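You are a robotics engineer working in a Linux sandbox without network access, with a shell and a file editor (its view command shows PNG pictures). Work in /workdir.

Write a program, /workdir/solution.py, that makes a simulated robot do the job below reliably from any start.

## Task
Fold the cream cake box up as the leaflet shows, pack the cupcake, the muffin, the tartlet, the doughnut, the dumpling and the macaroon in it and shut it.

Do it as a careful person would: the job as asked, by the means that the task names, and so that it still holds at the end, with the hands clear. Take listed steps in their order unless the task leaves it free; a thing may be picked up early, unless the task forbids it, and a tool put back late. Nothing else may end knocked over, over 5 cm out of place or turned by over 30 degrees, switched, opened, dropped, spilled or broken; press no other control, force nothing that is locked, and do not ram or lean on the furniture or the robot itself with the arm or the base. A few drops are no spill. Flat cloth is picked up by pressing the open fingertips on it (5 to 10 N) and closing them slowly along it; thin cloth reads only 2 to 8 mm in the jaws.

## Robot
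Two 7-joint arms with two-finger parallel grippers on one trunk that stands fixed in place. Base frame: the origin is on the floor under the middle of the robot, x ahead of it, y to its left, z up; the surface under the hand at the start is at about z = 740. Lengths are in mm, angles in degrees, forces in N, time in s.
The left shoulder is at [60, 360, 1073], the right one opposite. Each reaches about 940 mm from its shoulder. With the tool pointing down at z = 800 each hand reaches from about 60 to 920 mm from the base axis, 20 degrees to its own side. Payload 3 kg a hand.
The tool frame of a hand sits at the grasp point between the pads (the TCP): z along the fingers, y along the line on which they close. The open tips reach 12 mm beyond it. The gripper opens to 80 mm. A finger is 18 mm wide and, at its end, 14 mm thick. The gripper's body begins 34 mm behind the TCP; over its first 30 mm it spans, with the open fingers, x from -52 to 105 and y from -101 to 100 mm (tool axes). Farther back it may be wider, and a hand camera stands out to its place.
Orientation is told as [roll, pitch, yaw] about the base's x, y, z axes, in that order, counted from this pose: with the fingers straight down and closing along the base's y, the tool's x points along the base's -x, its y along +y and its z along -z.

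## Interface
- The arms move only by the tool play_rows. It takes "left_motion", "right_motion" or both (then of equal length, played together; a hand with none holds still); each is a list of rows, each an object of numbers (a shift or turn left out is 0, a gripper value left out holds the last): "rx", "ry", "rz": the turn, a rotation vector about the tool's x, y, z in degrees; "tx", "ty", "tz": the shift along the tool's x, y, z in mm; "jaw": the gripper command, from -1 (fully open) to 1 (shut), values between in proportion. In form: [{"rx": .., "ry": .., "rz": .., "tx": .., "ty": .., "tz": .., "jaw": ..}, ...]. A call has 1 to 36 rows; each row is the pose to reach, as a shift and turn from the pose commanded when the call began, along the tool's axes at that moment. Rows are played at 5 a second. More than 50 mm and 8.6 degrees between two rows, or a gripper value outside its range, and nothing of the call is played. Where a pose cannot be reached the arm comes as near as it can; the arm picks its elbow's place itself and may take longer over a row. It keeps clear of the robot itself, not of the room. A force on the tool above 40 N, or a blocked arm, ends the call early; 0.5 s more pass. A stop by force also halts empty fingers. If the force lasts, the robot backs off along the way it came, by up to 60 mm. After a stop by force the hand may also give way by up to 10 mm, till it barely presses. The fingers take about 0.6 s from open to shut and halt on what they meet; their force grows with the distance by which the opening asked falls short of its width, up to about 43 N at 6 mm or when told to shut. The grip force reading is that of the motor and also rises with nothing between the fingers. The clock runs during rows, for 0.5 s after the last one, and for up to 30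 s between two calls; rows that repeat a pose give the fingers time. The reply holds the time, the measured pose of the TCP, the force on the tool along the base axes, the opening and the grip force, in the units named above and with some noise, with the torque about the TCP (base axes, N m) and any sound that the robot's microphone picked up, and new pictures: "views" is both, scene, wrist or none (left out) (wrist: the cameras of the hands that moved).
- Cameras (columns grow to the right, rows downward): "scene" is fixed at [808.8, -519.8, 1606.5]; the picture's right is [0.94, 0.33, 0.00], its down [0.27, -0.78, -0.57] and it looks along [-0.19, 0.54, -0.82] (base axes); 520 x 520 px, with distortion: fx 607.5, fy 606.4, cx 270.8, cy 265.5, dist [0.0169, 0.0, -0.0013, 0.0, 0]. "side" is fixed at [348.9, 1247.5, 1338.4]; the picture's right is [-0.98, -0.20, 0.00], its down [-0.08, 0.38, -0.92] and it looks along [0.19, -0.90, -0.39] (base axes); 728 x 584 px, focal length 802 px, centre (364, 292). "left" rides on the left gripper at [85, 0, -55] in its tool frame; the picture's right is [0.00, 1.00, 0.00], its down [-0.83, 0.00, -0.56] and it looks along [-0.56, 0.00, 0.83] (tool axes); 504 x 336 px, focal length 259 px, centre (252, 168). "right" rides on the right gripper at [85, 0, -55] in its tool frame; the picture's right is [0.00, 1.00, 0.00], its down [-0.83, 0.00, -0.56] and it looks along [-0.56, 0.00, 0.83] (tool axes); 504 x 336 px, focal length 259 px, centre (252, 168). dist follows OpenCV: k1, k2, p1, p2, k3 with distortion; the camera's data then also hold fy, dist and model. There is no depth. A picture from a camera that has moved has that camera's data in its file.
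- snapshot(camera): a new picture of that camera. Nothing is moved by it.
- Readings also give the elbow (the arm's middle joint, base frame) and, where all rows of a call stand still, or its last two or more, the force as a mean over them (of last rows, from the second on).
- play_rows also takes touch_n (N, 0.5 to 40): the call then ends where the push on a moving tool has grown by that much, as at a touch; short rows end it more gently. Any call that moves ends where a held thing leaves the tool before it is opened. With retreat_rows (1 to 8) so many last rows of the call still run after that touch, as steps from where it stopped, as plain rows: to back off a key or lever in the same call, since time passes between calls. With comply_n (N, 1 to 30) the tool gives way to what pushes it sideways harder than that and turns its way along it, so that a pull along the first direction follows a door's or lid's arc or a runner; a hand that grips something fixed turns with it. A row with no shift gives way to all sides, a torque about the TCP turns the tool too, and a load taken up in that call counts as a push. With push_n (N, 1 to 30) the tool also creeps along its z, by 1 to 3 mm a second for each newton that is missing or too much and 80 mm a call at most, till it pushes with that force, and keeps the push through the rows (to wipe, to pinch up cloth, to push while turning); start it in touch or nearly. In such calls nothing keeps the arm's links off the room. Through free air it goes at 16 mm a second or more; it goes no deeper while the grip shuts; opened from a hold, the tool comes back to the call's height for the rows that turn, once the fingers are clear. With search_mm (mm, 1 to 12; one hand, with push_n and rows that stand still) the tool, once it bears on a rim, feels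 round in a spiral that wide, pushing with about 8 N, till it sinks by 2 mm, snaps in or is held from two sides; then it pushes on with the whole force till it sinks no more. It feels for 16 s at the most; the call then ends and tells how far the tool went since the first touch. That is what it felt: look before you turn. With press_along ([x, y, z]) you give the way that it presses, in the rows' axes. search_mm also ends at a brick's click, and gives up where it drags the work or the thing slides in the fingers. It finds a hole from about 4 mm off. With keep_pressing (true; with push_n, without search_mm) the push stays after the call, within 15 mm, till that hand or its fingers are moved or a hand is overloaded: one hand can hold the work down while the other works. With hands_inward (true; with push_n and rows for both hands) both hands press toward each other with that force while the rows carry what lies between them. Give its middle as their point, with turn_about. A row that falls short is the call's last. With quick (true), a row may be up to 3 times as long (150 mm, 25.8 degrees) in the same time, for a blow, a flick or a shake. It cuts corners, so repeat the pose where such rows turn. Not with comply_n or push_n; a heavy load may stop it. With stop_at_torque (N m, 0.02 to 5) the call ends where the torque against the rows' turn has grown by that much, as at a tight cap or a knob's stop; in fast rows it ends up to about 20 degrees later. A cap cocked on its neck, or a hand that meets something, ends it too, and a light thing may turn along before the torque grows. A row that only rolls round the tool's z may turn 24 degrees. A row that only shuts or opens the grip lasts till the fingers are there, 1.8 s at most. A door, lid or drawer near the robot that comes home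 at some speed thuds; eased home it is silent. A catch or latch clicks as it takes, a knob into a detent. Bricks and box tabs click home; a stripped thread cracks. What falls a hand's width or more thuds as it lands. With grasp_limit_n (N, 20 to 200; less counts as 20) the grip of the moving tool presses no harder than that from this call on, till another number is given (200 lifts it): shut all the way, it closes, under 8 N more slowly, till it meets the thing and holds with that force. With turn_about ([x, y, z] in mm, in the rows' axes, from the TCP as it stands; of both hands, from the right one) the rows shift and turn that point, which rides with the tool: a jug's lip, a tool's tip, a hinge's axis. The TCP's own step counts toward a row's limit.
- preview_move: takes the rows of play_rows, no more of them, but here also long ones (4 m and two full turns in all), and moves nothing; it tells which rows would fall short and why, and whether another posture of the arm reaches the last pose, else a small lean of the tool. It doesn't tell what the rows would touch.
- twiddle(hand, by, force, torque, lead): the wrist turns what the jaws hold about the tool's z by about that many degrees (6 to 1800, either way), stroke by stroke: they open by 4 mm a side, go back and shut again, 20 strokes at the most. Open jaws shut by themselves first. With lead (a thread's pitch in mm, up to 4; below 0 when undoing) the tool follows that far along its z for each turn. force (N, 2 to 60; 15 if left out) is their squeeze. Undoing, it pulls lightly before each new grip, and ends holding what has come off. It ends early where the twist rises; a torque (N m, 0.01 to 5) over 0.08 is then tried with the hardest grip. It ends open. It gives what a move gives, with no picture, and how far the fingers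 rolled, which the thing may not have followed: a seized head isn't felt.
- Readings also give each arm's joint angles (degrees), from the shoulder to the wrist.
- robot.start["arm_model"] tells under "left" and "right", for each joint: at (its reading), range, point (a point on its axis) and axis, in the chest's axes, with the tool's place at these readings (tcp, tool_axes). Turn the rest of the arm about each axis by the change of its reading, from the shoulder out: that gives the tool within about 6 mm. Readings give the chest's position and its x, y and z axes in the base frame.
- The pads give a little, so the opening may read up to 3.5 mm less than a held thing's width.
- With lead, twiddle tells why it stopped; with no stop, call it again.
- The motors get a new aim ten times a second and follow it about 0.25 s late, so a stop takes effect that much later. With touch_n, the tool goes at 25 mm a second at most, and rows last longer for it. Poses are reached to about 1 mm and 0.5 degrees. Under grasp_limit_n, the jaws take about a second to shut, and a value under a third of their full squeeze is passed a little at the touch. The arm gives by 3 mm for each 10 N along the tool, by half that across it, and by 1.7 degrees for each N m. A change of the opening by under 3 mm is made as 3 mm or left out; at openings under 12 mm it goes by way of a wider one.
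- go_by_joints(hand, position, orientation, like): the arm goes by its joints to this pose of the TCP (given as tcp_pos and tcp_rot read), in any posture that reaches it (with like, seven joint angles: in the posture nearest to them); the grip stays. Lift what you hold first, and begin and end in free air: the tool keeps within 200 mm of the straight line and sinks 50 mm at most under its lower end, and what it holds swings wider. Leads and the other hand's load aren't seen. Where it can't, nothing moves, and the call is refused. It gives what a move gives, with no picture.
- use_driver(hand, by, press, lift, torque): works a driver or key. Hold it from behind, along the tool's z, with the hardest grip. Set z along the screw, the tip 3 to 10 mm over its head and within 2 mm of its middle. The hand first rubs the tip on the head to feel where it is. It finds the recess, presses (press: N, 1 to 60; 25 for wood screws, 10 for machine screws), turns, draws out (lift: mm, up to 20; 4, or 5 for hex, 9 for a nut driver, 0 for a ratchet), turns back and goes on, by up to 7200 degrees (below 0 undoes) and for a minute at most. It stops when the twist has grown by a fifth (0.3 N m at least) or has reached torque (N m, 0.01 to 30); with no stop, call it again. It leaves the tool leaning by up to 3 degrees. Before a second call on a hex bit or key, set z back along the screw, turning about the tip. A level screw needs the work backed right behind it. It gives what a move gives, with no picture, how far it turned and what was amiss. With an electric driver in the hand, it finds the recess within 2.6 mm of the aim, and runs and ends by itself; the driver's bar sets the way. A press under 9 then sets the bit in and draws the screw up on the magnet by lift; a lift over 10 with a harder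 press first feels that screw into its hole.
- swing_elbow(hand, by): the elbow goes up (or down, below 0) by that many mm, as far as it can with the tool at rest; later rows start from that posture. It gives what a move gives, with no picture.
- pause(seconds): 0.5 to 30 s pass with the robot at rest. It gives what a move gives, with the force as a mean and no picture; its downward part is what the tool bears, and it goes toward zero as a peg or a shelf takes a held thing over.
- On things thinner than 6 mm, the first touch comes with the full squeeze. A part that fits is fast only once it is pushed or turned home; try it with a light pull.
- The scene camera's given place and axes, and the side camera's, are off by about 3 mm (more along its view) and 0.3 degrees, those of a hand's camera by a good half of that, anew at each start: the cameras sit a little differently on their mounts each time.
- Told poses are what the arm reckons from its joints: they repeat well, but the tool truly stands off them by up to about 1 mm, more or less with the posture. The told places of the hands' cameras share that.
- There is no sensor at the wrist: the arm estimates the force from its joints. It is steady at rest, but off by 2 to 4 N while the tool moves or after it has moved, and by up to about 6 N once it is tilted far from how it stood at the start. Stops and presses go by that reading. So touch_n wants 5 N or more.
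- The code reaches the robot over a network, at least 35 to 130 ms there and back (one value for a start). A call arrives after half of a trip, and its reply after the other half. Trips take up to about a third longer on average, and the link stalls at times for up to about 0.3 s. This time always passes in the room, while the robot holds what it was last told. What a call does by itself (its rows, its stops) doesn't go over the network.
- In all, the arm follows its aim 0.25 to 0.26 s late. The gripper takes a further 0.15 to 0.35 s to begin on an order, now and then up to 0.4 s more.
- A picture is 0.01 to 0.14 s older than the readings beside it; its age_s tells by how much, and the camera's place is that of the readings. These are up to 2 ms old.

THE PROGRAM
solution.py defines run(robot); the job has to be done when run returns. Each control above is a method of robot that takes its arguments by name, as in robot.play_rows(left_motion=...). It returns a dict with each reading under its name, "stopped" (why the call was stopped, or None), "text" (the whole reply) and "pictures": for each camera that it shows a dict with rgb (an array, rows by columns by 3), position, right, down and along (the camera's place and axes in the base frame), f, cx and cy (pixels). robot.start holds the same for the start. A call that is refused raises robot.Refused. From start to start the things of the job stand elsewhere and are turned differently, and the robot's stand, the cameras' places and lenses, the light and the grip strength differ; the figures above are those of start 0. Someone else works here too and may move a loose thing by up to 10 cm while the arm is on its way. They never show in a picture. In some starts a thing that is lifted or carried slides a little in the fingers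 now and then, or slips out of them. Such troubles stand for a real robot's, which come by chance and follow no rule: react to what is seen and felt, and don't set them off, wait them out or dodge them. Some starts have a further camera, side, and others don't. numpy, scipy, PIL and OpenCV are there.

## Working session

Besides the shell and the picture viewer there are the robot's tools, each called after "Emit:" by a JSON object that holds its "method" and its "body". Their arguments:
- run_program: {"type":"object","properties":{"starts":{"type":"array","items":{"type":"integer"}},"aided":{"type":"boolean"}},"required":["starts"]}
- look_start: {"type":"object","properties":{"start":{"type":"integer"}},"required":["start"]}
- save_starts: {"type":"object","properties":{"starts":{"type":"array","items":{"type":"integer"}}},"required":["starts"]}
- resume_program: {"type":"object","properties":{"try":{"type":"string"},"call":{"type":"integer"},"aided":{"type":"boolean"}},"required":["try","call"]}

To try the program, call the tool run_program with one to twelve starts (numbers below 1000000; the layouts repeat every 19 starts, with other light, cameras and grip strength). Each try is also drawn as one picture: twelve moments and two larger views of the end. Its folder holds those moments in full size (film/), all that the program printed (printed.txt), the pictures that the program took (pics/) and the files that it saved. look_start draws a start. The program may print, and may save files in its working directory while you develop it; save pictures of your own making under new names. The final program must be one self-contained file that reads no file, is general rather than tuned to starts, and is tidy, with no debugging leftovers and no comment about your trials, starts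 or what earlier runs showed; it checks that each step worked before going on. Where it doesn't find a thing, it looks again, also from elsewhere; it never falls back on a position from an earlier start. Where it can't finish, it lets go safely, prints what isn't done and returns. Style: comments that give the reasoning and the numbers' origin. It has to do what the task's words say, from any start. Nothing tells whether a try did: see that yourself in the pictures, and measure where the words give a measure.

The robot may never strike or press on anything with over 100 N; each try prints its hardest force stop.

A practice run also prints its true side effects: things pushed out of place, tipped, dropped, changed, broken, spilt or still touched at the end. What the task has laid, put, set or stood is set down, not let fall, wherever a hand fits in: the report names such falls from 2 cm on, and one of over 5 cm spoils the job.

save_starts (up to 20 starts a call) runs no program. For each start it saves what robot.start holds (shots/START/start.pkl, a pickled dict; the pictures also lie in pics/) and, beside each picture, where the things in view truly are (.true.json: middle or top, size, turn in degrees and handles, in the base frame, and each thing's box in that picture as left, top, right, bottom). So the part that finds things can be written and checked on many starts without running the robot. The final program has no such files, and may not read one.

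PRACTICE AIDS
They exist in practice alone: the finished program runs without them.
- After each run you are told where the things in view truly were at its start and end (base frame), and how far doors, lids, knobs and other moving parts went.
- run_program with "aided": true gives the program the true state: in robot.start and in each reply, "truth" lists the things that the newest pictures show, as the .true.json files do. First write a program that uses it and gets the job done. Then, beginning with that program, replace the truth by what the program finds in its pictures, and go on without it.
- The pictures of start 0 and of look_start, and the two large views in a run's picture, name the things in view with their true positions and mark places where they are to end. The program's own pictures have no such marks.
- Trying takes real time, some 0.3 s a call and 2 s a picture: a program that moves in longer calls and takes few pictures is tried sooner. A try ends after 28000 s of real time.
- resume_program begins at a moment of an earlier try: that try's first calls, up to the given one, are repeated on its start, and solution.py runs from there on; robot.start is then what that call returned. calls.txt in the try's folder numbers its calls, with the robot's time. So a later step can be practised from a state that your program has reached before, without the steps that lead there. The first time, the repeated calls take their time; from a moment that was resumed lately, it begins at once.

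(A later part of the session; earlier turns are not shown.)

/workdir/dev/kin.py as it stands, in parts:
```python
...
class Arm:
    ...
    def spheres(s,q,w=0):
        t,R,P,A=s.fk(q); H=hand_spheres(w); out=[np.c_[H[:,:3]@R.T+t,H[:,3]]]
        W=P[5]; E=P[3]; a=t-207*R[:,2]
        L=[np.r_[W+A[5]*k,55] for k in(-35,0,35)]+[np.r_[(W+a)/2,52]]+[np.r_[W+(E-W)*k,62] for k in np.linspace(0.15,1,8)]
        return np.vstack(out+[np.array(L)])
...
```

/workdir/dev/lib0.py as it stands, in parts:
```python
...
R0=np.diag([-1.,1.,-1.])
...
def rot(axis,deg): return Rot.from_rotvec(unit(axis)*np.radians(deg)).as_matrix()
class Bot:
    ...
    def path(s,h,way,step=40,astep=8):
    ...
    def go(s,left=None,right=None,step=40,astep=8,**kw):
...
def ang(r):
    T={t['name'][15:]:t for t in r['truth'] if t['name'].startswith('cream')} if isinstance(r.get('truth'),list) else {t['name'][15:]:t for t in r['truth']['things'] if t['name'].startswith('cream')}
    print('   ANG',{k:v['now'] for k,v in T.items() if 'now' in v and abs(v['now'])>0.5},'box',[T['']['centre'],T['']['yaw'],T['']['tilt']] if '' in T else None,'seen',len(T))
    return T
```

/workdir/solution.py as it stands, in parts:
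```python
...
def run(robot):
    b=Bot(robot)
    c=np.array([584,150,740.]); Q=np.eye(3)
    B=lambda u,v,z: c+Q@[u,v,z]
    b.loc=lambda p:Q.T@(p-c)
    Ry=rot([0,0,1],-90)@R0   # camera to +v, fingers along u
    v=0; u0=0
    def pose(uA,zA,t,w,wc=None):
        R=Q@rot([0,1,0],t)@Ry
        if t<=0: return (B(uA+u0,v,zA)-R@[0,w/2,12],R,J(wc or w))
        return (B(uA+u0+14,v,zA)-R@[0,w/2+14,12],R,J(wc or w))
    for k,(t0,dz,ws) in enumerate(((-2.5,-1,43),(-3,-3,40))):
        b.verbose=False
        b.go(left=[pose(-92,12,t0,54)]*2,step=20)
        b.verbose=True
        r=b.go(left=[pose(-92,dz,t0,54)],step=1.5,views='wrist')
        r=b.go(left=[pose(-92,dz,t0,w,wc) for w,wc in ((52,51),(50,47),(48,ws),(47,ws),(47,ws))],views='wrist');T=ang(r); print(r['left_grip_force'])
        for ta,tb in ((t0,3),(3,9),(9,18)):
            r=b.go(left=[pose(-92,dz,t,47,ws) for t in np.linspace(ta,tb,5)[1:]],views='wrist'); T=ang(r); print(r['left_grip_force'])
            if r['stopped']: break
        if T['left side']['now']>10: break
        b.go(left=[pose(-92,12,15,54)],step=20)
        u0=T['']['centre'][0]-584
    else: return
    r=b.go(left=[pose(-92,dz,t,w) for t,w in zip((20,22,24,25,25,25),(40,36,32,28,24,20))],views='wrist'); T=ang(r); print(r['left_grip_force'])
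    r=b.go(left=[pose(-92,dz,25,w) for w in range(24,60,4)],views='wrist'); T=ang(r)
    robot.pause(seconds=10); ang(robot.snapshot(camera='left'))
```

Emit:
{"method": "resume_program", "body": {"try": "runs/007_start4", "call": 1, "aided": true}}

```text
start 4: the program ran to its end; ended at 25 s after 14 calls; force stops 0; side effects: none; picture: runs/008_start4/film.png
truly, at the start (base frame, mm): cream cake box middle [584.0, 150.0, 741.0], turned 0.0 degrees; cupcake middle [466.0, -120.0, 754.0], turned 124.0 degrees; cream cake box inside top [584.0, 152.0, 743.0], turned 0.0 degrees; muffin middle [565.0, -83.0, 755.0], turned 15.0 degrees; tartlet middle [477.0, -211.0, 752.0], turned -88.0 degrees; doughnut middle [648.0, -83.0, 754.0], turned 21.0 degrees; dumpling middle [593.0, -291.0, 755.0], turned -113.0 degrees; macaroon middle [612.0, -189.0, 755.0], turned -29.0 degrees; cream cake box left side middle [463.0, 151.0, 741.0], turned to 0.0 degrees (shut 90.0, open 0.0); cream cake box back wall middle [584.0, 249.0, 741.0], turned to -0.0 degrees (shut 90.0, open 0.0); cream cake box left back ear middle [464.0, 249.0, 741.0], turned to 0.0 degrees (shut 90.0, open 0.0); cream cake box front wall middle [583.0, 52.0, 741.0], turned to -0.0 degrees (shut 90.0, open 0.0); cream cake box left front ear middle [463.0, 51.0, 741.0], turned to -0.0 degrees (shut 90.0, open 0.0); cream cake box wall top middle [583.0, 27.0, 741.0], turned to -0.0 degrees (shut 90.0, open 0.0); cream cake box right side middle [704.0, 150.0, 741.0], turned to 0.0 degrees (shut 90.0, open 0.0); cream cake box inner wall middle [583.0, 3.0, 741.0], turned to 0.0 degrees (shut 90.0, open 0.0)
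truly, at the end (base frame, mm): cream cake box middle [594.0, 151.0, 742.0], turned 0.0 degrees; cupcake middle [466.0, -120.0, 754.0], turned 124.0 degrees; cream cake box inside top [594.0, 153.0, 743.0], turned 0.0 degrees; muffin middle [565.0, -83.0, 755.0], turned 15.0 degrees; tartlet middle [477.0, -211.0, 752.0], turned -88.0 degrees; doughnut middle [648.0, -83.0, 754.0], turned 21.0 degrees; dumpling middle [593.0, -291.0, 755.0], turned -113.0 degrees; macaroon middle [612.0, -189.0, 755.0], turned -29.0 degrees; cream cake box left side middle [473.0, 150.0, 742.0], turned to 0.0 degrees (shut 90.0, open 0.0); cream cake box left back ear middle [473.0, 248.0, 742.0], turned to 0.0 degrees (shut 90.0, open 0.0); cream cake box left front ear middle [474.0, 50.0, 742.0], turned to 0.0 degrees (shut 90.0, open 0.0); cream cake box front wall middle [595.0, 53.0, 742.0], turned to 0.0 degrees (shut 90.0, open 0.0); cream cake box back wall middle [593.0, 249.0, 742.0], turned to -0.0 degrees (shut 90.0, open 0.0); cream cake box wall top middle [595.0, 28.0, 742.0], turned to -0.0 degrees (shut 90.0, open 0.0); cream cake box inner wall middle [595.0, 3.0, 742.0], turned to -0.0 degrees (shut 90.0, open 0.0); cream cake box left lid wing middle [482.0, 344.0, 742.0], turned to 0.0 degrees (shut 90.0, open 0.0)
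truly, parts that move: cream cake box left side turns from 90 (shut) to 0 (open) degrees: 0 at the start, 0 to 5.8 on the way, 0 at the end; cream cake box back wall turns from 90 (shut) to 0 (open) degrees: -0 at the start, -0 to -0 on the way, -0 at the end; cream cake box left back ear turns from 90 (shut) to 0 (open) degrees: 0 at the start, 0 to 0 on the way, 0 at the end; cream cake box front wall turns from 90 (shut) to 0 (open) degrees: -0 at the start, -0 to -0 on the way, 0 at the end; cream cake box left front ear turns from 90 (shut) to 0 (open) degrees: -0 at the start, -0 to -0 on the way, 0 at the end; cream cake box wall top turns from 90 (shut) to 0 (open) degrees: -0 at the start, -0 to -0 on the way, -0 at the end; cream cake box right side turns from 90 (shut) to 0 (open) degrees: 0 at the start, 0 to 0 on the way, 0 at the end; cream cake box inner wall turns from 90 (shut) to 0 (open) degrees: 0 at the start, 0 to 0 on the way, -0 at the end
l 7.1 [-119.3   -0.5   14.2] e [ 0.2 -0.5  4.4] 0.2 F [-2.6, -0.5, 9.4] w 54.8
l 8.7 [-116.2   -0.6   14.3] e [-0.2 -0.6  4.3] 0.3 F [-4.4, -0.7, 8.9] w 42.6
   ANG {} box [[589.0, 150.0, 741.0], 0.0, 0] seen 10
0.1
l 10.1 [-114.7   -0.6   16.5] e [ 0.1 -0.6  3.6] 0.8 F [-2.3, -0.4, 6.1] w 42.6
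   ANG {'left side': 0.9} box [[589.0, 150.0, 741.0], 0.0, 0] seen 10
0.1
l 11.5 [-112.6   -0.4   19.9] e [ 0.6 -0.4  3.2] 0.5 F [-2.3, -1.0, 8.4] w 42.2
   ANG {'left side': 0.9} box [[589.0, 151.0, 741.0], 0.0, 0] seen 10
0.1
l 12.8 [-109.3   -0.5   25.1] e [ 0.7 -0.5  3.1] 0.5 F [-1.2, -1.1, 6.5] w 42.6
   ANG {'left side': 0.9} box [[589.0, 151.0, 741.0], 0.0, 0] seen 10
0.1
l 14.1 [-114.2   -0.4   34.6] e [ 0.3 -0.4  0.4] 0.2 F [-1.0, -0.3, 0.1] w 53.5
l 18.1 [-114.    -0.2   14.4] e [ 0.6 -0.2  6.8] 0.6 F [-5.1, 1.5, 14.9] w 53.8
l 19.6 [-111.5   -1.1   14.1] e [-0.4 -1.1  6.3] 0.3 F [-8.8, -0.6, 15.7] w 41.6
   ANG {'left side': 0.6} box [[593.0, 151.0, 741.0], 0.0, 0] seen 10
5.2
l 21.0 [-109.3   -1.    16.6] e [ 0.5 -1.   5.7] 0.8 F [-2.6, 0.0, 13.0] w 41.2
   ANG {'left side': 5.8} box [[595.0, 151.0, 741.0], 0.0, 0] seen 10
3.1
l 22.4 [-107.1   -0.9   19.5] e [ 1.1 -0.9  4.8] 0.8 F [-1.9, -1.2, 10.5] w 39.9
   ANG {} box [[595.0, 151.0, 741.0], 0.0, 0] seen 10
0.1
l 23.8 [-103.7   -0.9   24.3] e [ 1.3 -0.9  4.3] 0.8 F [-2.5, 0.0, 10.8] w 39.6
   ANG {} box [[595.0, 151.0, 741.0], 0.0, 0] seen 10
0.0
l 25.1 [-109.7    0.    34.7] e [-0.2  0.   0.5] 0.4 F [-0.7, -0.9, 0.3] w 53.5
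```

```bash
cd /workdir
cat > dev/e3.py <<'E'
def J(w): return 1-w/40
def run(robot):
    b=Bot(robot)
    c=np.array([584,150,740.6]); Q=np.eye(3)
    B=lambda u,v,z: c+Q@[u,v,z]
    b.loc=lambda p:Q.T@(p-c)
    Ry=rot([0,0,1],-90)@R0   # camera to +v, fingers along u
    v=0; u0=0
    def lift(th,w,dz,sh):
        E=np.array([-99-42*np.cos(np.radians(th)),0.8+42*np.sin(np.radians(th))])
        t=np.degrees(np.arcsin((E[1]-3)/(w+14 if E[1]>3 else w)))
        R=Q@rot([0,1,0],t)@Ry
        return (B(E[0]+u0+sh,v,E[1]+dz)-R@[0,-w/2,12],R,J(w-2))
    def upd(r):
        nonlocal u0
        T=ang(r); u0=T['']['centre'][0]-584; print('   grip',r.get('left_grip_force')); return T
    dz=-6
    b.go(left=[lift(0,81,10,-4)]*2,step=20)
    b.go(left=[lift(0,81,dz,-4)],step=1.5)
    r=b.go(left=[lift(th,w,dz,sh) for th,w,sh in zip((0,0,0,0,3,7,12,18,25,32,39,46),np.arange(78,0,-3.1),np.arange(-2.5,30,1.5))],views='both'); T=ang(r)
    if T['left side']['now']<10: return
    p,R=b.cmd['left']
    r=b.go(left=[(p+[-2,0,8],R,J(56))]*3,step=2,views='wrist'); upd(r)
    robot.pause(seconds=10); upd(robot.snapshot(camera='left'))
    b.go(left=[(B(-112+u0,v,70),Ry,J(76)),(B(-112+u0,v,18),Ry,J(76))],step=15)
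    r=b.go(left=[(B(-99-13*w/76+u0,v,18),Ry,J(w)) for w in range(72,-1,-6)],views='both'); upd(r)
    r=b.go(left=[(B(-99-13*w/76+u0,v,18),Ry,J(w)) for w in range(0,73,12)],views='wrist'); upd(r)
    robot.pause(seconds=10); upd(robot.snapshot(camera='left'))
    r=b.go(left=[(B(-99-13*w/76+u0,v,30),Ry,J(w)) for w in range(72,-1,-6)],views='wrist'); upd(r)
    def over(t,w=0):
        R=rot([0,1,0],t)@Ry; return (B(-99+u0,v,1.5)-R@[0,0,28.5],R,J(w))
    r=b.go(left=[over(t) for t in range(4,25,4)],views='both'); upd(r)
    r=b.go(left=[over(24,w) for w in range(0,61,12)],views='wrist'); upd(r)
    robot.pause(seconds=20); upd(robot.snapshot(camera='left'))
E
cat dev/lib0.py dev/e3.py > solution.py
```

```text
(no output)
```

Emit:
{"method": "resume_program", "body": {"try": "runs/007_start4", "call": 1, "aided": true}}

```text
start 4: the program ran to its end; ended at 10 s after 3 calls; force stops 1, the hardest at 40 N; side effects: none; picture: runs/009_start4/film.png
truly, at the start (base frame, mm): cream cake box middle [584.0, 150.0, 741.0], turned 0.0 degrees; cupcake middle [466.0, -120.0, 754.0], turned 124.0 degrees; cream cake box inside top [584.0, 152.0, 743.0], turned 0.0 degrees; muffin middle [565.0, -83.0, 755.0], turned 15.0 degrees; tartlet middle [477.0, -211.0, 752.0], turned -88.0 degrees; doughnut middle [648.0, -83.0, 754.0], turned 21.0 degrees; dumpling middle [593.0, -291.0, 755.0], turned -113.0 degrees; macaroon middle [612.0, -189.0, 755.0], turned -29.0 degrees; cream cake box left side middle [463.0, 151.0, 741.0], turned to 0.0 degrees (shut 90.0, open 0.0); cream cake box back wall middle [584.0, 249.0, 741.0], turned to -0.0 degrees (shut 90.0, open 0.0); cream cake box left back ear middle [464.0, 249.0, 741.0], turned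 to 0.0 degrees (shut 90.0, open 0.0); cream cake box front wall middle [583.0, 52.0, 741.0], turned to -0.0 degrees (shut 90.0, open 0.0); cream cake box left front ear middle [463.0, 51.0, 741.0], turned to -0.0 degrees (shut 90.0, open 0.0); cream cake box wall top middle [583.0, 27.0, 741.0], turned to -0.0 degrees (shut 90.0, open 0.0); cream cake box right side middle [704.0, 150.0, 741.0], turned to 0.0 degrees (shut 90.0, open 0.0); cream cake box inner wall middle [583.0, 3.0, 741.0], turned to 0.0 degrees (shut 90.0, open 0.0)
truly, at the end (base frame, mm): cream cake box middle [594.0, 152.0, 742.0], turned 0.0 degrees; cupcake middle [466.0, -120.0, 754.0], turned 124.0 degrees; cream cake box inside top [594.0, 154.0, 743.0], turned 0.0 degrees; muffin middle [565.0, -83.0, 755.0], turned 15.0 degrees; tartlet middle [477.0, -211.0, 752.0], turned -88.0 degrees; doughnut middle [648.0, -83.0, 754.0], turned 21.0 degrees; dumpling middle [593.0, -291.0, 755.0], turned -113.0 degrees; macaroon middle [612.0, -189.0, 755.0], turned -29.0 degrees; cream cake box left side middle [473.0, 151.0, 742.0], turned to 0.6 degrees (shut 90.0, open 0.0); cream cake box left front ear middle [474.0, 51.0, 742.0], turned to 0.0 degrees (shut 90.0, open 0.0); cream cake box left back ear middle [473.0, 249.0, 742.0], turned to 0.0 degrees (shut 90.0, open 0.0); cream cake box front wall middle [594.0, 54.0, 742.0], turned to 0.0 degrees (shut 90.0, open 0.0); cream cake box back wall middle [593.0, 250.0, 742.0], turned to -0.0 degrees (shut 90.0, open 0.0); cream cake box wall top middle [595.0, 29.0, 742.0], turned to -0.0 degrees (shut 90.0, open 0.0); cream cake box inner wall middle [595.0, 4.0, 742.0], turned to -0.0 degrees (shut 90.0, open 0.0); cream cake box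 left lid wing middle [481.0, 345.0, 742.0], turned to 0.0 degrees (shut 90.0, open 0.0)
truly, parts that move: cream cake box left side turns from 90 (shut) to 0 (open) degrees: 0 at the start, 0 to 0.6 on the way, 0.6 at the end; cream cake box back wall turns from 90 (shut) to 0 (open) degrees: -0 at the start, -0 to -0 on the way, -0 at the end; cream cake box left back ear turns from 90 (shut) to 0 (open) degrees: 0 at the start, 0 to 0 on the way, 0 at the end; cream cake box front wall turns from 90 (shut) to 0 (open) degrees: -0 at the start, -0 to -0 on the way, 0 at the end; cream cake box left front ear turns from 90 (shut) to 0 (open) degrees: -0 at the start, -0 to -0 on the way, 0 at the end; cream cake box wall top turns from 90 (shut) to 0 (open) degrees: -0 at the start, -0 to -0 on the way, -0 at the end; cream cake box right side turns from 90 (shut) to 0 (open) degrees: 0 at the start, 0 to 0 on the way, 0 at the end; cream cake box inner wall turns from 90 (shut) to 0 (open) degrees: 0 at the start, 0 to 0 on the way, -0 at the end
l 4.8 [-104.3    0.2   24.2] e [0.5 0.2 0.3] 0.2 F [-0.7, -0.2, 0.1] w 78.9
l 7.5 [-104.2   -0.1   13.5] e [ 0.6 -0.1  5.6] 0.3 F [-2.4, 2.5, 12.1] w 78.9
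  TXT ['stopped in row 8 (left hand): the force on the tool passed its limit at 40 N (the readings are from after the stop); the commanded pose is now the measured one']
  SHORT left [-14.1  -0.6  -8.9]
STOP stopped in row 8 (left hand): the force on the tool passed its limit at 40 N (the readings are from after the 
l 9.6 [-103.3   -0.6   16. ] e [0. 0. 0.] 0.0 F [-2.2, 0.5, 0.7] w 61.7
   ANG {'left side': 0.6} box [[594.0, 152.0, 742.0], 0.0, 0] seen 10
```

```bash
cd /workdir
cat > dev/e3.py <<'E'
def J(w): return 1-w/40
def run(robot):
    b=Bot(robot)
    c=np.array([584,150,740.6]); Q=np.eye(3)
    B=lambda u,v,z: c+Q@[u,v,z]
    b.loc=lambda p:Q.T@(p-c)
    Ry=rot([0,0,1],-90)@R0   # camera to +v, fingers along u
    v=0; u0=0; W=72
    def onB(u,z,t):
        R=Q@rot([0,1,0],t)@Ry
        return (B(u-14+u0,v,z)-R@[0,-W/2-14,12],R,J(W))
    def lift(th,dz,wc):
        E=np.array([-99-42*np.cos(np.radians(th)),0.7+42*np.sin(np.radians(th))])
        A=np.array([-141+W+14,3]); w=np.linalg.norm(A-E)-14
        t=np.degrees(np.arcsin((E[1]-3)/(w+14 if E[1]>3 else w)))
        R=Q@rot([0,1,0],t)@Ry
        return (B(E[0]+u0,v,E[1]+dz)-R@[0,-w/2,12],R,J(wc))
    def upd(r):
        nonlocal u0
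        T=ang(r); u0=T['']['centre'][0]-584; print('   grip',r.get('left_grip_force')); return T
    dz=-8
    b.go(left=[onB(-146,6,-4)]*2,step=20)
    b.go(left=[onB(-146,-0.5,-4)],step=1.5)
    b.go(left=[onB(-138,-0.5,-4)],step=1)
    u0=3
    r=b.go(left=[lift(0,dz,W)],step=1.5,views='wrist'); ang(r)
    for ths,wc in (((0,0),W-3.5),((2,5,8,12,16),W-3.5),((20,24,28,32),W-6.6),((36,40,44),W-9.7),((48,52,56),W-12.8)):
        r=b.go(left=[lift(th,dz,wc) for th in ths],views='wrist'); T=ang(r); print('   grip',r['left_grip_force'])
        if r['stopped']: return
    if T['left side']['now']<10: return
    robot.snapshot(camera='side')
    p,R=b.cmd['left']
    r=b.go(left=[(p+[0,0,10],R),(p+[0,0,10],R,J(79))],step=2,views='wrist'); upd(r)
    robot.pause(seconds=10); upd(robot.snapshot(camera='left'))
    r=b.go(left=[(B(-112+u0,v,70),Ry,J(76)),(B(-112+u0,v,18),Ry,J(76))],step=15,views='wrist'); upd(r)
    r=b.go(left=[(B(-99-13*w/76+u0,v,18),Ry,J(w)) for w in range(72,-1,-6)],views='both'); upd(r)
    r=b.go(left=[(B(-99-13*w/76+u0,v,18),Ry,J(w)) for w in range(0,73,12)],views='wrist'); upd(r)
    robot.pause(seconds=10); upd(robot.snapshot(camera='left'))
    r=b.go(left=[(B(-99-13*w/76+u0,v,30),Ry,J(w)) for w in range(72,-1,-6)],views='wrist'); upd(r)
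    def over(t,w=0):
        R=rot([0,1,0],t)@Ry; return (B(-99+u0,v,1.5)-R@[0,0,28.5],R,J(w))
    r=b.go(left=[over(t) for t in range(4,25,4)],views='both'); upd(r)
    r=b.go(left=[over(24,w) for w in range(0,37,12)],views='wrist'); upd(r)
    robot.pause(seconds=20); upd(robot.snapshot(camera='left'))
E
cat dev/lib0.py dev/e3.py > solution.py
```

```text
(no output)
```

Emit:
{"method": "resume_program", "body": {"try": "runs/007_start4", "call": 1, "aided": true}}

```text
start 4: the program ran to its end; ended at 12 s after 5 calls; force stops 1, the hardest at 40 N; side effects: order box is still touched; picture: runs/010_start4/film.png
truly, at the start (base frame, mm): cream cake box middle [584.0, 150.0, 741.0], turned 0.0 degrees; cupcake middle [466.0, -120.0, 754.0], turned 124.0 degrees; cream cake box inside top [584.0, 152.0, 743.0], turned 0.0 degrees; muffin middle [565.0, -83.0, 755.0], turned 15.0 degrees; tartlet middle [477.0, -211.0, 752.0], turned -88.0 degrees; doughnut middle [648.0, -83.0, 754.0], turned 21.0 degrees; dumpling middle [593.0, -291.0, 755.0], turned -113.0 degrees; macaroon middle [612.0, -189.0, 755.0], turned -29.0 degrees; cream cake box left side middle [463.0, 151.0, 741.0], turned to 0.0 degrees (shut 90.0, open 0.0); cream cake box back wall middle [584.0, 249.0, 741.0], turned to -0.0 degrees (shut 90.0, open 0.0); cream cake box left back ear middle [464.0, 249.0, 741.0], turned to 0.0 degrees (shut 90.0, open 0.0); cream cake box front wall middle [583.0, 52.0, 741.0], turned to -0.0 degrees (shut 90.0, open 0.0); cream cake box left front ear middle [463.0, 51.0, 741.0], turned to -0.0 degrees (shut 90.0, open 0.0); cream cake box wall top middle [583.0, 27.0, 741.0], turned to -0.0 degrees (shut 90.0, open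 0.0); cream cake box right side middle [704.0, 150.0, 741.0], turned to 0.0 degrees (shut 90.0, open 0.0); cream cake box inner wall middle [583.0, 3.0, 741.0], turned to 0.0 degrees (shut 90.0, open 0.0)
truly, at the end (base frame, mm): cream cake box middle [591.0, 151.0, 742.0], turned 0.0 degrees; cupcake middle [466.0, -120.0, 754.0], turned 124.0 degrees; cream cake box inside top [591.0, 153.0, 743.0], turned 0.0 degrees; muffin middle [565.0, -83.0, 755.0], turned 15.0 degrees; tartlet middle [477.0, -211.0, 752.0], turned -88.0 degrees; doughnut middle [648.0, -83.0, 754.0], turned 21.0 degrees; dumpling middle [593.0, -291.0, 755.0], turned -113.0 degrees; macaroon middle [612.0, -189.0, 755.0], turned -29.0 degrees; cream cake box left side middle [470.0, 151.0, 742.0], turned to 0.2 degrees (shut 90.0, open 0.0); cream cake box left back ear middle [470.0, 248.0, 742.0], turned to 0.0 degrees (shut 90.0, open 0.0); cream cake box left front ear middle [471.0, 50.0, 742.0], turned to 0.0 degrees (shut 90.0, open 0.0); cream cake box front wall middle [591.0, 53.0, 742.0], turned to 0.0 degrees (shut 90.0, open 0.0); cream cake box back wall middle [590.0, 250.0, 741.0], turned to -0.0 degrees (shut 90.0, open 0.0); cream cake box wall top middle [591.0, 28.0, 742.0], turned to 0.0 degrees (shut 90.0, open 0.0); cream cake box inner wall middle [591.0, 4.0, 742.0], turned to -0.0 degrees (shut 90.0, open 0.0); cream cake box left lid wing middle [479.0, 345.0, 741.0], turned to 0.0 degrees (shut 90.0, open 0.0)
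truly, parts that move: cream cake box left side turns from 90 (shut) to 0 (open) degrees: 0 at the start, 0 to 0.2 on the way, 0.2 at the end; cream cake box back wall turns from 90 (shut) to 0 (open) degrees: -0 at the start, -0 to -0 on the way, -0 at the end; cream cake box left back ear turns from 90 (shut) to 0 (open) degrees: 0 at the start, 0 to 0 on the way, 0 at the end; cream cake box front wall turns from 90 (shut) to 0 (open) degrees: -0 at the start, -0 to -0 on the way, 0 at the end; cream cake box left front ear turns from 90 (shut) to 0 (open) degrees: -0 at the start, -0 to -0 on the way, 0 at the end; cream cake box wall top turns from 90 (shut) to 0 (open) degrees: -0 at the start, -0 to -0 on the way, 0 at the end; cream cake box right side turns from 90 (shut) to 0 (open) degrees: 0 at the start, 0 to 0 on the way, 0 at the end; cream cake box inner wall turns from 90 (shut) to 0 (open) degrees: 0 at the start, 0 to 0 on the way, -0 at the end
l 4.8 [-111.2    0.    21.9] e [-0.2  0.   0.4] 0.4 F [-0.8, -0.2, 0.4] w 71.9
l 6.3 [-110.7    0.2   15.2] e [0.3 0.2 0.2] 0.4 F [0.2, 0.6, -0.4] w 71.9
l 8.5 [-102.9    0.5   15.3] e [0.1 0.5 0.3] 0.4 F [-1.3, 0.2, -1.3] w 71.9
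l 10.5 [-102.3    0.3   13.5] e [0.1 0.3 7.7] 0.3 F [-8.3, 3.8, 17.8] w 72.3
   ANG {} box [[587.0, 151.0, 741.0], 0.0, 0] seen 10
  TXT ['stopped in row 2 (left hand): the force on the tool passed its limit at 40 N (the readings are from after the stop); the commanded pose is now the measured one']
STOP stopped in row 2 (left hand): the force on the tool passed its limit at 40 N (the readings are from after the 
l 11.6 [-101.4   -0.1   13.9] e [0. 0. 0.] 0.0 F [-1.6, -1.4, 0.1] w 68.3
   ANG {} box [[591.0, 151.0, 742.0], 0.0, 0] seen 10
   grip 0.1
```

```bash
cd /workdir
cat > dev/e3.py <<'E'
def J(w): return 1-w/40
def run(robot):
    b=Bot(robot)
    c=np.array([584,150,740.6]); Q=np.eye(3)
    B=lambda u,v,z: c+Q@[u,v,z]
    b.loc=lambda p:Q.T@(p-c)
    Ry=rot([0,0,1],-90)@R0   # camera to +v, fingers along u
    def upd(r):
        nonlocal c,Q
        T=ang(r); c=np.r_[T['']['centre'][:2],740.6]; Q=rot([0,0,1],T['']['yaw']); return T
    for name,u,v,z,t in (('card',0,0,3,0),('card corner',0,0,3,10),('table',0,340,0,0),('table corner',0,340,0,10)):
        print(name)
        R=rot([0,1,0],t)@Ry
        P=lambda dv,dz:(B(u+44,v+dv,z+dz)-R@[0,44,12],R,J(60))
        b.verbose=False
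        b.go(left=[P(0,20)]*2); b.go(left=[P(0,3)],step=8); b.go(left=[P(0,-6)],step=1.5)
        b.verbose=True
        b.go(left=[P(10,-6)],step=1); r=b.go(left=[P(-5,-6)],step=1,views='wrist' if z else None)
        if z: ang(r)
        b.verbose=False
        b.go(left=[P(-5,20)],step=5)
    b.verbose=True
    upd(robot.snapshot(camera='scene'))
    W=30
    Rr=rot([0,0,1],90)@R0
    def far(u,z,t=-4,v=0):
        R=Q@rot([0,1,0],-t)@Ry; return (B(u,v,z)-R@[0,W/2,12],R,J(W))
    def near(u,z,t=-4,v=-30):
        R=Q@rot([0,1,0],t)@Rr; return (B(-u,v,z)-R@[0,W/2,12],R,J(W))
    W=50
    b.go(left=[far(147,100)],right=[near(147,150,v=-100)])
    b.go(left=[far(147,10)]*2,right=[near(147,10)]*2,step=20)
    b.go(left=[far(147,1.2)],right=[near(147,1.2)],step=1.5)
    r=b.go(left=[far(140,1.2)],right=[near(140,1.2)],step=1,views='both'); ang(r)
    def arc(a): return 99+41*np.cos(np.radians(a)),1.2+42*np.sin(np.radians(a))
    for aa in ((3,6,10),(15,20,25,30)):
        r=b.go(left=[far(*arc(a)) for a in aa],right=[near(*arc(a)) for a in aa],views='both'); ang(r)
    r=b.go(left=[far(150,22)],right=[near(150,22)],step=3,views='both'); ang(r)
    robot.pause(seconds=10); upd(robot.snapshot(camera='left'))
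E
python3 - <<'E'
import sys; sys.path.insert(0,'dev')
from lib0 import *; from kin import *
st=pickle.load(open('shots/4/start.pkl','rb'))
L,R=Arm(st,'left'),Arm(st,'right')
c=np.array([584,150,740.])
for u in (116,109,100):
  ql,e=L.ik(c+[u,0,25],rot([0,1,0],4)@rot([0,0,1],-90)@R0); qr,e2=R.ik(c+[-u,-30,25],rot([0,1,0],-4)@rot([0,0,1],90)@R0)
  print(np.degrees(ql).round(),np.degrees(qr).round(),e,e2,gap(L.spheres(ql),R.spheres(qr)))
E
cat dev/lib0.py dev/e3.py > solution.py
```

```text
[  8.  49.  11.  92. -11.  44. -66.] [ 32.  43.  18. 108. -29.  31. -20.] 2.171499925668204e-05 8.166209781852827e-05 (np.float64(39.395213383284), np.int64(6), np.int64(6))
[  8.  48.  11.  94. -11.  43. -66.] [ 32.  43.  18. 107. -29.  32. -21.] 1.71788554824947e-05 8.361238582956023e-05 (np.float64(26.578220210829983), np.int64(6), np.int64(6))
[  8.  47.  11.  96. -10.  42. -66.] [ 31.  44.  18. 105. -29.  32. -22.] 1.2903276448430276e-05 8.71079980835546e-05 (np.float64(10.98516448300839), np.int64(6), np.int64(6))
```

```bash
cd /workdir; python3 - <<'E'
s=open('dev/e3.py').read()
s=s.replace("""        R=Q@rot([0,1,0],t)@Rr; return (B(-u,v,z)-R@[0,W/2,12],R,J(W))""","""        R=Q@R0; return (B(-u,v,z-0.7)-R@[-8.75,0,12],R,J(W))""")
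s=s.replace("right=[near(*arc(a)) for a in aa],","").replace("for aa in ((3,6,10),(15,20,25,30)):","for aa in ((3,6,10),(15,20,25,30),(35,40,45,50)):").replace("right=[near(150,22)],step=3","step=3").replace("far(150,22)","far(150,30)")
s=s.replace("v=-30):","v=-15):")
s+='''    r=b.go(left=[far(150,20),far(100,20)],step=4,views='both'); ang(r)
    r=b.go(left=[far(140,20)],step=4,views='both'); ang(r)
    robot.pause(seconds=20); upd(robot.snapshot(camera='left'))
'''
s=s.replace("robot.pause(seconds=10); upd(robot.snapshot(camera='left'))","robot.pause(seconds=10); ang(robot.snapshot(camera='left'))")
open('dev/e3.py','w').write(s)
import sys; sys.path.insert(0,'dev')
from lib0 import *; from kin import *
st=pickle.load(open('shots/4/start.pkl','rb'))
L,R=Arm(st,'left'),Arm(st,'right')
c=np.array([584,150,740.])
for u in (116,100,75):
  ql,e=L.ik(c+[u,0,15],rot([0,1,0],4)@rot([0,0,1],-90)@R0); qr,e2=R.ik(c+[-149,-15,13],R0)
  print(np.degrees(ql).round(),np.degrees(qr).round(),e,e2,gap(L.spheres(ql),R.spheres(qr)))
E
cat dev/lib0.py dev/e3.py > solution.py
```

```text
[  8.  50.  11.  91. -11.  43. -66.] [ 35.  44.  17. 108. -23.  32.  68.] 2.945256336531669e-05 5.431979536653245e-05 (np.float64(40.11384483797727), np.int64(51), np.int64(44))
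[  8.  48.  11.  96. -11.  41. -65.] [ 35.  44.  17. 108. -23.  32.  68.] 1.7820731435222437e-05 5.431979536653245e-05 (np.float64(35.89209851293654), np.int64(50), np.int64(44))
[  9.  45.  11. 102. -11.  38. -65.] [ 35.  44.  17. 108. -23.  32.  68.] 9.02893526570237e-06 5.431979536653245e-05 (np.float64(23.201526618924532), np.int64(50), np.int64(44))
```

```bash
cd /workdir; sed -i 's/t=-4,v=0)/t=-4,v=20)/; s/v=-15):/v=-25):/' dev/e3.py; cat dev/lib0.py dev/e3.py > solution.py
```

```text
(no output)
```

Emit:
{"method": "resume_program", "body": {"try": "runs/007_start4", "call": 1, "aided": true}}

```text
start 4: the program ran to its end; ended at 106 s after 39 calls; force stops 0; side effects: none; picture: runs/011_start4/film.png
truly, at the start (base frame, mm): cream cake box middle [584.0, 150.0, 741.0], turned 0.0 degrees; cupcake middle [466.0, -120.0, 754.0], turned 124.0 degrees; cream cake box inside top [584.0, 152.0, 743.0], turned 0.0 degrees; muffin middle [565.0, -83.0, 755.0], turned 15.0 degrees; tartlet middle [477.0, -211.0, 752.0], turned -88.0 degrees; doughnut middle [648.0, -83.0, 754.0], turned 21.0 degrees; dumpling middle [593.0, -291.0, 755.0], turned -113.0 degrees; macaroon middle [612.0, -189.0, 755.0], turned -29.0 degrees; cream cake box left side middle [463.0, 151.0, 741.0], turned to 0.0 degrees (shut 90.0, open 0.0); cream cake box back wall middle [584.0, 249.0, 741.0], turned to -0.0 degrees (shut 90.0, open 0.0); cream cake box left back ear middle [464.0, 249.0, 741.0], turned to 0.0 degrees (shut 90.0, open 0.0); cream cake box front wall middle [583.0, 52.0, 741.0], turned to -0.0 degrees (shut 90.0, open 0.0); cream cake box left front ear middle [463.0, 51.0, 741.0], turned to -0.0 degrees (shut 90.0, open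 0.0); cream cake box wall top middle [583.0, 27.0, 741.0], turned to -0.0 degrees (shut 90.0, open 0.0); cream cake box right side middle [704.0, 150.0, 741.0], turned to 0.0 degrees (shut 90.0, open 0.0); cream cake box inner wall middle [583.0, 3.0, 741.0], turned to 0.0 degrees (shut 90.0, open 0.0)
truly, at the end (base frame, mm): cream cake box middle [590.0, 141.0, 742.0], turned 0.0 degrees; cupcake middle [466.0, -120.0, 754.0], turned 124.0 degrees; cream cake box inside top [590.0, 143.0, 743.0], turned 0.0 degrees; muffin middle [565.0, -83.0, 755.0], turned 15.0 degrees; tartlet middle [477.0, -211.0, 752.0], turned -88.0 degrees; doughnut middle [648.0, -83.0, 754.0], turned 21.0 degrees; dumpling middle [593.0, -291.0, 755.0], turned -113.0 degrees; macaroon middle [612.0, -189.0, 755.0], turned -29.0 degrees; cream cake box right side middle [710.0, 141.0, 742.0], turned to -0.0 degrees (shut 90.0, open 0.0); cream cake box left side middle [469.0, 142.0, 742.0], turned to 0.6 degrees (shut 90.0, open 0.0); cream cake box left front ear middle [468.0, 42.0, 742.0], turned to 0.2 degrees (shut 90.0, open 0.0); cream cake box right back ear middle [711.0, 238.0, 742.0], turned to -0.1 degrees (shut 90.0, open 0.0); cream cake box right front ear middle [709.0, 40.0, 742.0], turned to 1.1 degrees (shut 90.0, open 0.0); cream cake box left back ear middle [470.0, 240.0, 742.0], turned to 0.0 degrees (shut 90.0, open 0.0); cream cake box back wall middle [590.0, 240.0, 742.0], turned to -0.2 degrees (shut 90.0, open 0.0); cream cake box front wall middle [589.0, 43.0, 742.0], turned to 0.0 degrees (shut 90.0, open 0.0)
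truly, parts that move: cream cake box left side turns from 90 (shut) to 0 (open) degrees: 0 at the start, 0 to 0.6 on the way, 0.6 at the end; cream cake box back wall turns from 90 (shut) to 0 (open) degrees: -0 at the start, -0.5 to -0 on the way, -0.2 at the end; cream cake box left back ear turns from 90 (shut) to 0 (open) degrees: 0 at the start, 0 to 0 on the way, 0 at the end; cream cake box front wall turns from 90 (shut) to 0 (open) degrees: -0 at the start, -0 to -0 on the way, 0 at the end; cream cake box left front ear turns from 90 (shut) to 0 (open) degrees: -0 at the start, -0 to 0.2 on the way, 0.2 at the end; cream cake box wall top turns from 90 (shut) to 0 (open) degrees: -0 at the start, -0 to -0 on the way, -0 at the end; cream cake box right side turns from 90 (shut) to 0 (open) degrees: 0 at the start, 0 to 0 on the way, -0 at the end; cream cake box inner wall turns from 90 (shut) to 0 (open) degrees: 0 at the start, 0 to 0 on the way, -0 at the end
 -2.4  6.1] 0.4 F [-1.5, -5.0, 11.0] w 60.1
l 13.7 [ 2.2 -2.8 14.9] e [2.2 2.2 5.9] 0.3 F [-3.0, 5.7, 13.8] w 60.1
   ANG {} box [[586.0, 147.0, 741.0], 0.0, 0] seen 10
card corner
l 22.2 [ 4.2  7.8 21.1] e [ 1.4 -2.2  4.6] 1.0 F [0.2, -4.4, 8.1] w 59.7
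l 25.8 [ 5.2 -3.3 21.1] e [2.4 1.7 4.6] 1.0 F [0.0, 3.1, 8.4] w 60.1
   ANG {} box [[588.0, 143.0, 741.0], 0.0, 0] seen 10
table
l 35.7 [  1.9 344.6  12.2] e [ 1.9 -5.4  6.2] 0.4 F [-1.8, -13.9, 14.7] w 59.7
l 39.3 [  1.3 341.5  12.1] e [1.3 6.5 6.1] 0.2 F [0.0, 10.0, 12.1] w 59.7
table corner
l 47.7 [  4.4 344.7  18.6] e [ 1.6 -5.3  5.1] 1.5 F [-4.3, -12.8, 13.3] w 59.1
l 51.3 [  3.9 341.1  18.7] e [1.1 6.1 5.2] 1.9 F [-1.9, 10.3, 11.3] w 59.7
   ANG {} box [[587.0, 141.0, 742.0], -1.0, 0] seen 10
l 55.6 [123.4  21.3 113.8] e [0.6 1.2 0.1] 0.5 F [-1.6, -1.2, -0.2] w 50.2
r 55.6 [-156.4 -100.1  160.9] e [-0.6 -0.1 -0.4] 0.2 F [0.4, -1.9, 2.3] w 50.2
l 58.0 [123.4  21.6  23.8] e [0.6 1.5 0.1] 0.5 F [-0.2, -0.8, -1.1] w 50.2
r 58.0 [-155.9  -25.3   21.1] e [-0.1 -0.3 -0.2] 0.2 F [0.6, -2.0, 0.2] w 50.2
l 59.8 [123.8  21.2  15.2] e [1.  1.1 0.3] 0.5 F [-1.0, 0.4, -0.9] w 50.2
r 59.8 [-155.6  -24.7   12.5] e [0.2 0.3 0. ] 0.2 F [-0.4, 0.3, 1.4] w 50.2
l 61.9 [117.3  21.6  15.2] e [1.5 1.5 0.3] 0.6 F [3.6, 0.8, -0.6] w 50.8
r 61.9 [-150.4  -24.5   12. ] e [-1.6  0.5 -0.5] 0.3 F [-5.5, -2.1, 0.4] w 49.8
   ANG {} box [[587.0, 142.0, 742.0], 0.0, 0] seen 10
l 63.1 [117.1  21.3  22.5] e [1.9 1.3 0.3] 0.6 F [3.8, -1.4, -0.4] w 50.8
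   ANG {} box [[587.0, 142.0, 745.0], 0.0, 2] seen 10
l 64.5 [114.2  21.6  37.1] e [3.9 1.5 1.2] 0.7 F [8.2, -0.7, 0.9] w 51.5
   ANG {} box [[585.0, 142.0, 753.0], 0.0, 4] seen 10
l 65.9 [108.8  22.2  51.9] e [7.6 2.1 4.8] 1.2 F [15.3, 1.1, 1.5] w 52.8
   ANG {} box [[581.0, 143.0, 760.0], 0.0, 8] seen 10
l 68.3 [125.9  20.6  43.4] e [-0.   0.6 -0.3] 0.5 F [-0.8, -2.0, 0.1] w 50.2
   ANG {'left side': 0.6, 'right front ear': 1.1} box [[590.0, 141.0, 742.0], 0.0, 0] seen 10
   ANG {'left side': 0.6, 'right front ear': 1.1} box [[590.0, 141.0, 742.0], 0.0, 0] seen 10
l 82.7 [76.9 21.1 34.2] e [1.1 1.1 0.5] 0.5 F [-1.7, 0.1, 0.5] w 50.2
   ANG {'left side': 0.6, 'right front ear': 1.1} box [[590.0, 141.0, 742.0], 0.0, 0] seen 10
l 85.3 [115.8  21.4  33.5] e [-0.   1.4 -0.2] 0.5 F [-1.9, -0.5, -0.6] w 50.2
   ANG {'left side': 0.6, 'right front ear': 1.1} box [[590.0, 141.0, 742.0], 0.0, 0] seen 10
   ANG {'left side': 0.6, 'right front ear': 1.1} box [[590.0, 141.0, 742.0], 0.0, 0] seen 10
```

```bash
cd /workdir
grep -n "" runs/011_start4/calls.txt | sed -n 26,33p
cat > dev/e3.py <<'E'
def J(w): return 1-w/40
def run(robot):
    b=Bot(robot)
    c=np.array([584,150,740.6]); Q=np.eye(3)
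    B=lambda u,v,z: c+Q@[u,v,z]
    b.loc=lambda p:Q.T@(p-c)
    Ry=rot([0,0,1],-90)@R0   # camera to +v, fingers along u
    def upd(r):
        nonlocal c,Q
        T=ang(r); c=np.r_[T['']['centre'][:2],740.6]; Q=rot([0,0,1],T['']['yaw']); return T
    W=70
    def far(u,z,t=None,v=20,w=W):
        if t is None: t=np.degrees(np.arcsin((z-3.5)/(W+14 if z>3.5 else W)))
        R=Q@rot([0,1,0],-t)@Ry; return (B(u,v,z)-R@[0,w/2,12],R,J(w))
    def near(u,z,t=-4,v=-25):
        R=Q@R0; return (B(-u,v,z-0.7)-R@[-8.75,0,12],R,J(W))
    b.verbose=False
    b.go(left=[far(147,100,-2)],right=[near(147,150,v=-100)])
    b.go(left=[far(147,10,-2)]*2,right=[near(147,10)]*2,step=20)
    b.go(left=[far(147,1)],right=[near(147,1.2)],step=1.5)
    b.verbose=True
    r=b.go(left=[far(139,1)],right=[near(139,1.2)],step=1,views='both'); ang(r)
    def arc(a): return 99+40*np.cos(np.radians(a)),1+40*np.sin(np.radians(a))
    for aa in ((3,6,10),(15,20,25,30),(35,40,45,50)):
        r=b.go(left=[far(*arc(a)) for a in aa],views='both'); ang(r); print(r['left_torque'],r['right_wrist_force'])
    u,z=arc(50)
    r=b.go(left=[far(u+4,z),far(150,z+4,20)],step=2,views='both'); ang(r)
    robot.pause(seconds=10); ang(robot.snapshot(camera='left'))
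    r=b.go(left=[far(150,8,0,w=79),far(101,8,0,w=79)][:1],step=4,views='both'); ang(r)
    r=b.go(left=[far(150,8,0,w=50),far(101,8,0,w=20)],step=3,views='both'); ang(r)
    r=b.go(left=[far(140,8,0,w=50)],step=4,views='both'); ang(r)
    robot.pause(seconds=20); upd(robot.snapshot(camera='left'))
E
cat dev/lib0.py dev/e3.py > solution.py
```

```text
26:26 53.1 s snapshot
27:27 55.6 s play_rows
28:28 58.0 s play_rows
29:29 59.8 s play_rows
30:30 61.9 s play_rows
31:31 63.1 s play_rows
32:32 64.5 s play_rows
33:33 65.9 s play_rows
```

Emit:
{"method": "resume_program", "body": {"try": "runs/007_start4", "call": 1, "aided": true}}

```text
start 4: the program ran to its end; ended at 59 s after 15 calls; force stops 0; side effects: none; picture: runs/012_start4/film.png
truly, at the start (base frame, mm): cream cake box middle [584.0, 150.0, 741.0], turned 0.0 degrees; cupcake middle [466.0, -120.0, 754.0], turned 124.0 degrees; cream cake box inside top [584.0, 152.0, 743.0], turned 0.0 degrees; muffin middle [565.0, -83.0, 755.0], turned 15.0 degrees; tartlet middle [477.0, -211.0, 752.0], turned -88.0 degrees; doughnut middle [648.0, -83.0, 754.0], turned 21.0 degrees; dumpling middle [593.0, -291.0, 755.0], turned -113.0 degrees; macaroon middle [612.0, -189.0, 755.0], turned -29.0 degrees; cream cake box left side middle [463.0, 151.0, 741.0], turned to 0.0 degrees (shut 90.0, open 0.0); cream cake box back wall middle [584.0, 249.0, 741.0], turned to -0.0 degrees (shut 90.0, open 0.0); cream cake box left back ear middle [464.0, 249.0, 741.0], turned to 0.0 degrees (shut 90.0, open 0.0); cream cake box front wall middle [583.0, 52.0, 741.0], turned to -0.0 degrees (shut 90.0, open 0.0); cream cake box left front ear middle [463.0, 51.0, 741.0], turned to -0.0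 degrees (shut 90.0, open 0.0); cream cake box wall top middle [583.0, 27.0, 741.0], turned to -0.0 degrees (shut 90.0, open 0.0); cream cake box right side middle [704.0, 150.0, 741.0], turned to 0.0 degrees (shut 90.0, open 0.0); cream cake box inner wall middle [583.0, 3.0, 741.0], turned to 0.0 degrees (shut 90.0, open 0.0)
truly, at the end (base frame, mm): cream cake box middle [587.0, 152.0, 742.0], turned 0.0 degrees; cupcake middle [466.0, -120.0, 754.0], turned 124.0 degrees; cream cake box inside top [587.0, 154.0, 743.0], turned 0.0 degrees; muffin middle [565.0, -83.0, 755.0], turned 15.0 degrees; tartlet middle [477.0, -211.0, 752.0], turned -88.0 degrees; doughnut middle [648.0, -83.0, 754.0], turned 21.0 degrees; dumpling middle [593.0, -291.0, 755.0], turned -113.0 degrees; macaroon middle [612.0, -189.0, 755.0], turned -29.0 degrees; cream cake box right side middle [708.0, 153.0, 742.0], turned to 0.0 degrees (shut 90.0, open 0.0); cream cake box left side middle [467.0, 151.0, 742.0], turned to 0.3 degrees (shut 90.0, open 0.0); cream cake box left front ear middle [468.0, 51.0, 742.0], turned to 0.0 degrees (shut 90.0, open 0.0); cream cake box right back ear middle [707.0, 251.0, 742.0], turned to 0.0 degrees (shut 90.0, open 0.0); cream cake box right front ear middle [709.0, 53.0, 742.0], turned to 0.0 degrees (shut 90.0, open 0.0); cream cake box left back ear middle [466.0, 249.0, 742.0], turned to 0.0 degrees (shut 90.0, open 0.0); cream cake box back wall middle [587.0, 251.0, 742.0], turned to -0.0 degrees (shut 90.0, open 0.0); cream cake box front wall middle [588.0, 54.0, 742.0], turned to 0.0 degrees (shut 90.0, open 0.0)
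truly, parts that move: cream cake box left side turns from 90 (shut) to 0 (open) degrees: 0 at the start, 0 to 0.7 on the way, 0.3 at the end; cream cake box back wall turns from 90 (shut) to 0 (open) degrees: -0 at the start, -0 to 0.2 on the way, -0 at the end; cream cake box left back ear turns from 90 (shut) to 0 (open) degrees: 0 at the start, 0 to 0 on the way, 0 at the end; cream cake box front wall turns from 90 (shut) to 0 (open) degrees: -0 at the start, -0 to -0 on the way, 0 at the end; cream cake box left front ear turns from 90 (shut) to 0 (open) degrees: -0 at the start, -0 to -0 on the way, 0 at the end; cream cake box wall top turns from 90 (shut) to 0 (open) degrees: -0 at the start, -0 to -0 on the way, -0 at the end; cream cake box right side turns from 90 (shut) to 0 (open) degrees: 0 at the start, 0 to 7.2 on the way, 0 at the end; cream cake box inner wall turns from 90 (shut) to 0 (open) degrees: 0 at the start, 0 to 0 on the way, 0 at the end
l 13.2 [106.8  21.8  14.9] e [2.3 1.8 0.7] 0.3 F [5.0, 1.0, -0.3] w 71.0
r 13.2 [-150.7  -25.    12.5] e [-2.9  0.   0. ] 0.2 F [-7.6, -1.6, 3.8] w 70.3
   ANG {} box [[584.0, 151.0, 742.0], 0.0, 0] seen 10
l 14.4 [105.3  22.1  19.7] e [2.5 2.1 1.6] 0.6 F [7.7, 2.0, -0.3] w 71.0
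   ANG {'right side': 7.2, 'left side': 0.7} box [[584.0, 151.0, 743.0], 0.0, 1] seen 10
[0.0, 0.14, 0.14] [-8.3, 0.0, 3.7]
l 16.4 [97.2 20.5 25.9] e [0.3 0.5 0.5] 0.3 F [-0.6, -0.9, -0.8] w 70.0
   ANG {} box [[588.0, 152.0, 742.0], 1.0, 0] seen 10
[-0.09, -0.05, -0.15] [0.1, -1.1, 0.0]
l 17.8 [87.9 20.5 31.3] e [0.2 0.5 0.1] 0.6 F [-1.5, -1.1, -2.1] w 70.0
   ANG {} box [[587.0, 152.0, 742.0], 0.0, 0] seen 10
[0.04, 0.0, -0.03] [0.8, -1.6, 0.6]
l 21.0 [113.5  20.8  34.7] e [ 0.5  0.8 -0.2] 0.6 F [-1.4, -0.3, -0.7] w 70.0
   ANG {} box [[587.0, 152.0, 742.0], 0.0, 0] seen 10
   ANG {} box [[587.0, 152.0, 742.0], 0.0, 0] seen 10
l 33.0 [110.1  20.7  20.1] e [-0.4  0.7  0.1] 0.5 F [-0.4, -1.6, 0.1] w 78.9
   ANG {} box [[587.0, 152.0, 742.0], 0.0, 0] seen 10
l 37.0 [90.8 21.2 19.9] e [-0.2  1.2 -0.1] 0.3 F [-0.9, -0.1, -0.4] w 20.1
   ANG {} box [[587.0, 152.0, 742.0], 0.0, 0] seen 10
l 38.8 [115.3  20.9  19.9] e [ 0.3  0.9 -0.1] 0.3 F [-1.3, -0.3, 1.0] w 50.2
   ANG {} box [[587.0, 152.0, 742.0], 0.0, 0] seen 10
   ANG {} box [[587.0, 152.0, 742.0], 0.0, 0] seen 10
```

```bash
cd /workdir; python3 - <<'E'
s=open('dev/e3.py').read()
s=s.replace("b.go(left=[far(147,1)],right=[near(147,1.2)],step=1.5)\n    b.verbose=True","b.verbose=True; b.go(left=[far(147,-1.5,-2.3)],right=[near(147,1.2)],step=1.5)")
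s=s.replace("r=b.go(left=[far(139,1)],right=[near(139,1.2)],step=1,views='both'); ang(r)","r=b.go(left=[far(137,-0.5,-2.3)],right=[near(136,1.2)],step=1,views='both'); ang(r); print(r['left_torque'])")
s=s.replace("99+40*np.cos(np.radians(a)),1+40*np.sin(np.radians(a))","99+38*np.cos(np.radians(a)),0.5+38*np.sin(np.radians(a))")
s=s.replace("((3,6,10),(15,20,25,30),(35,40,45,50))","((2,4,6),(9,12),(15,18),(22,26),(30,35),(40,45,50))")
open('dev/e3.py','w').write(s)
E
cat dev/lib0.py dev/e3.py > solution.py
```

```text
(no output)
```

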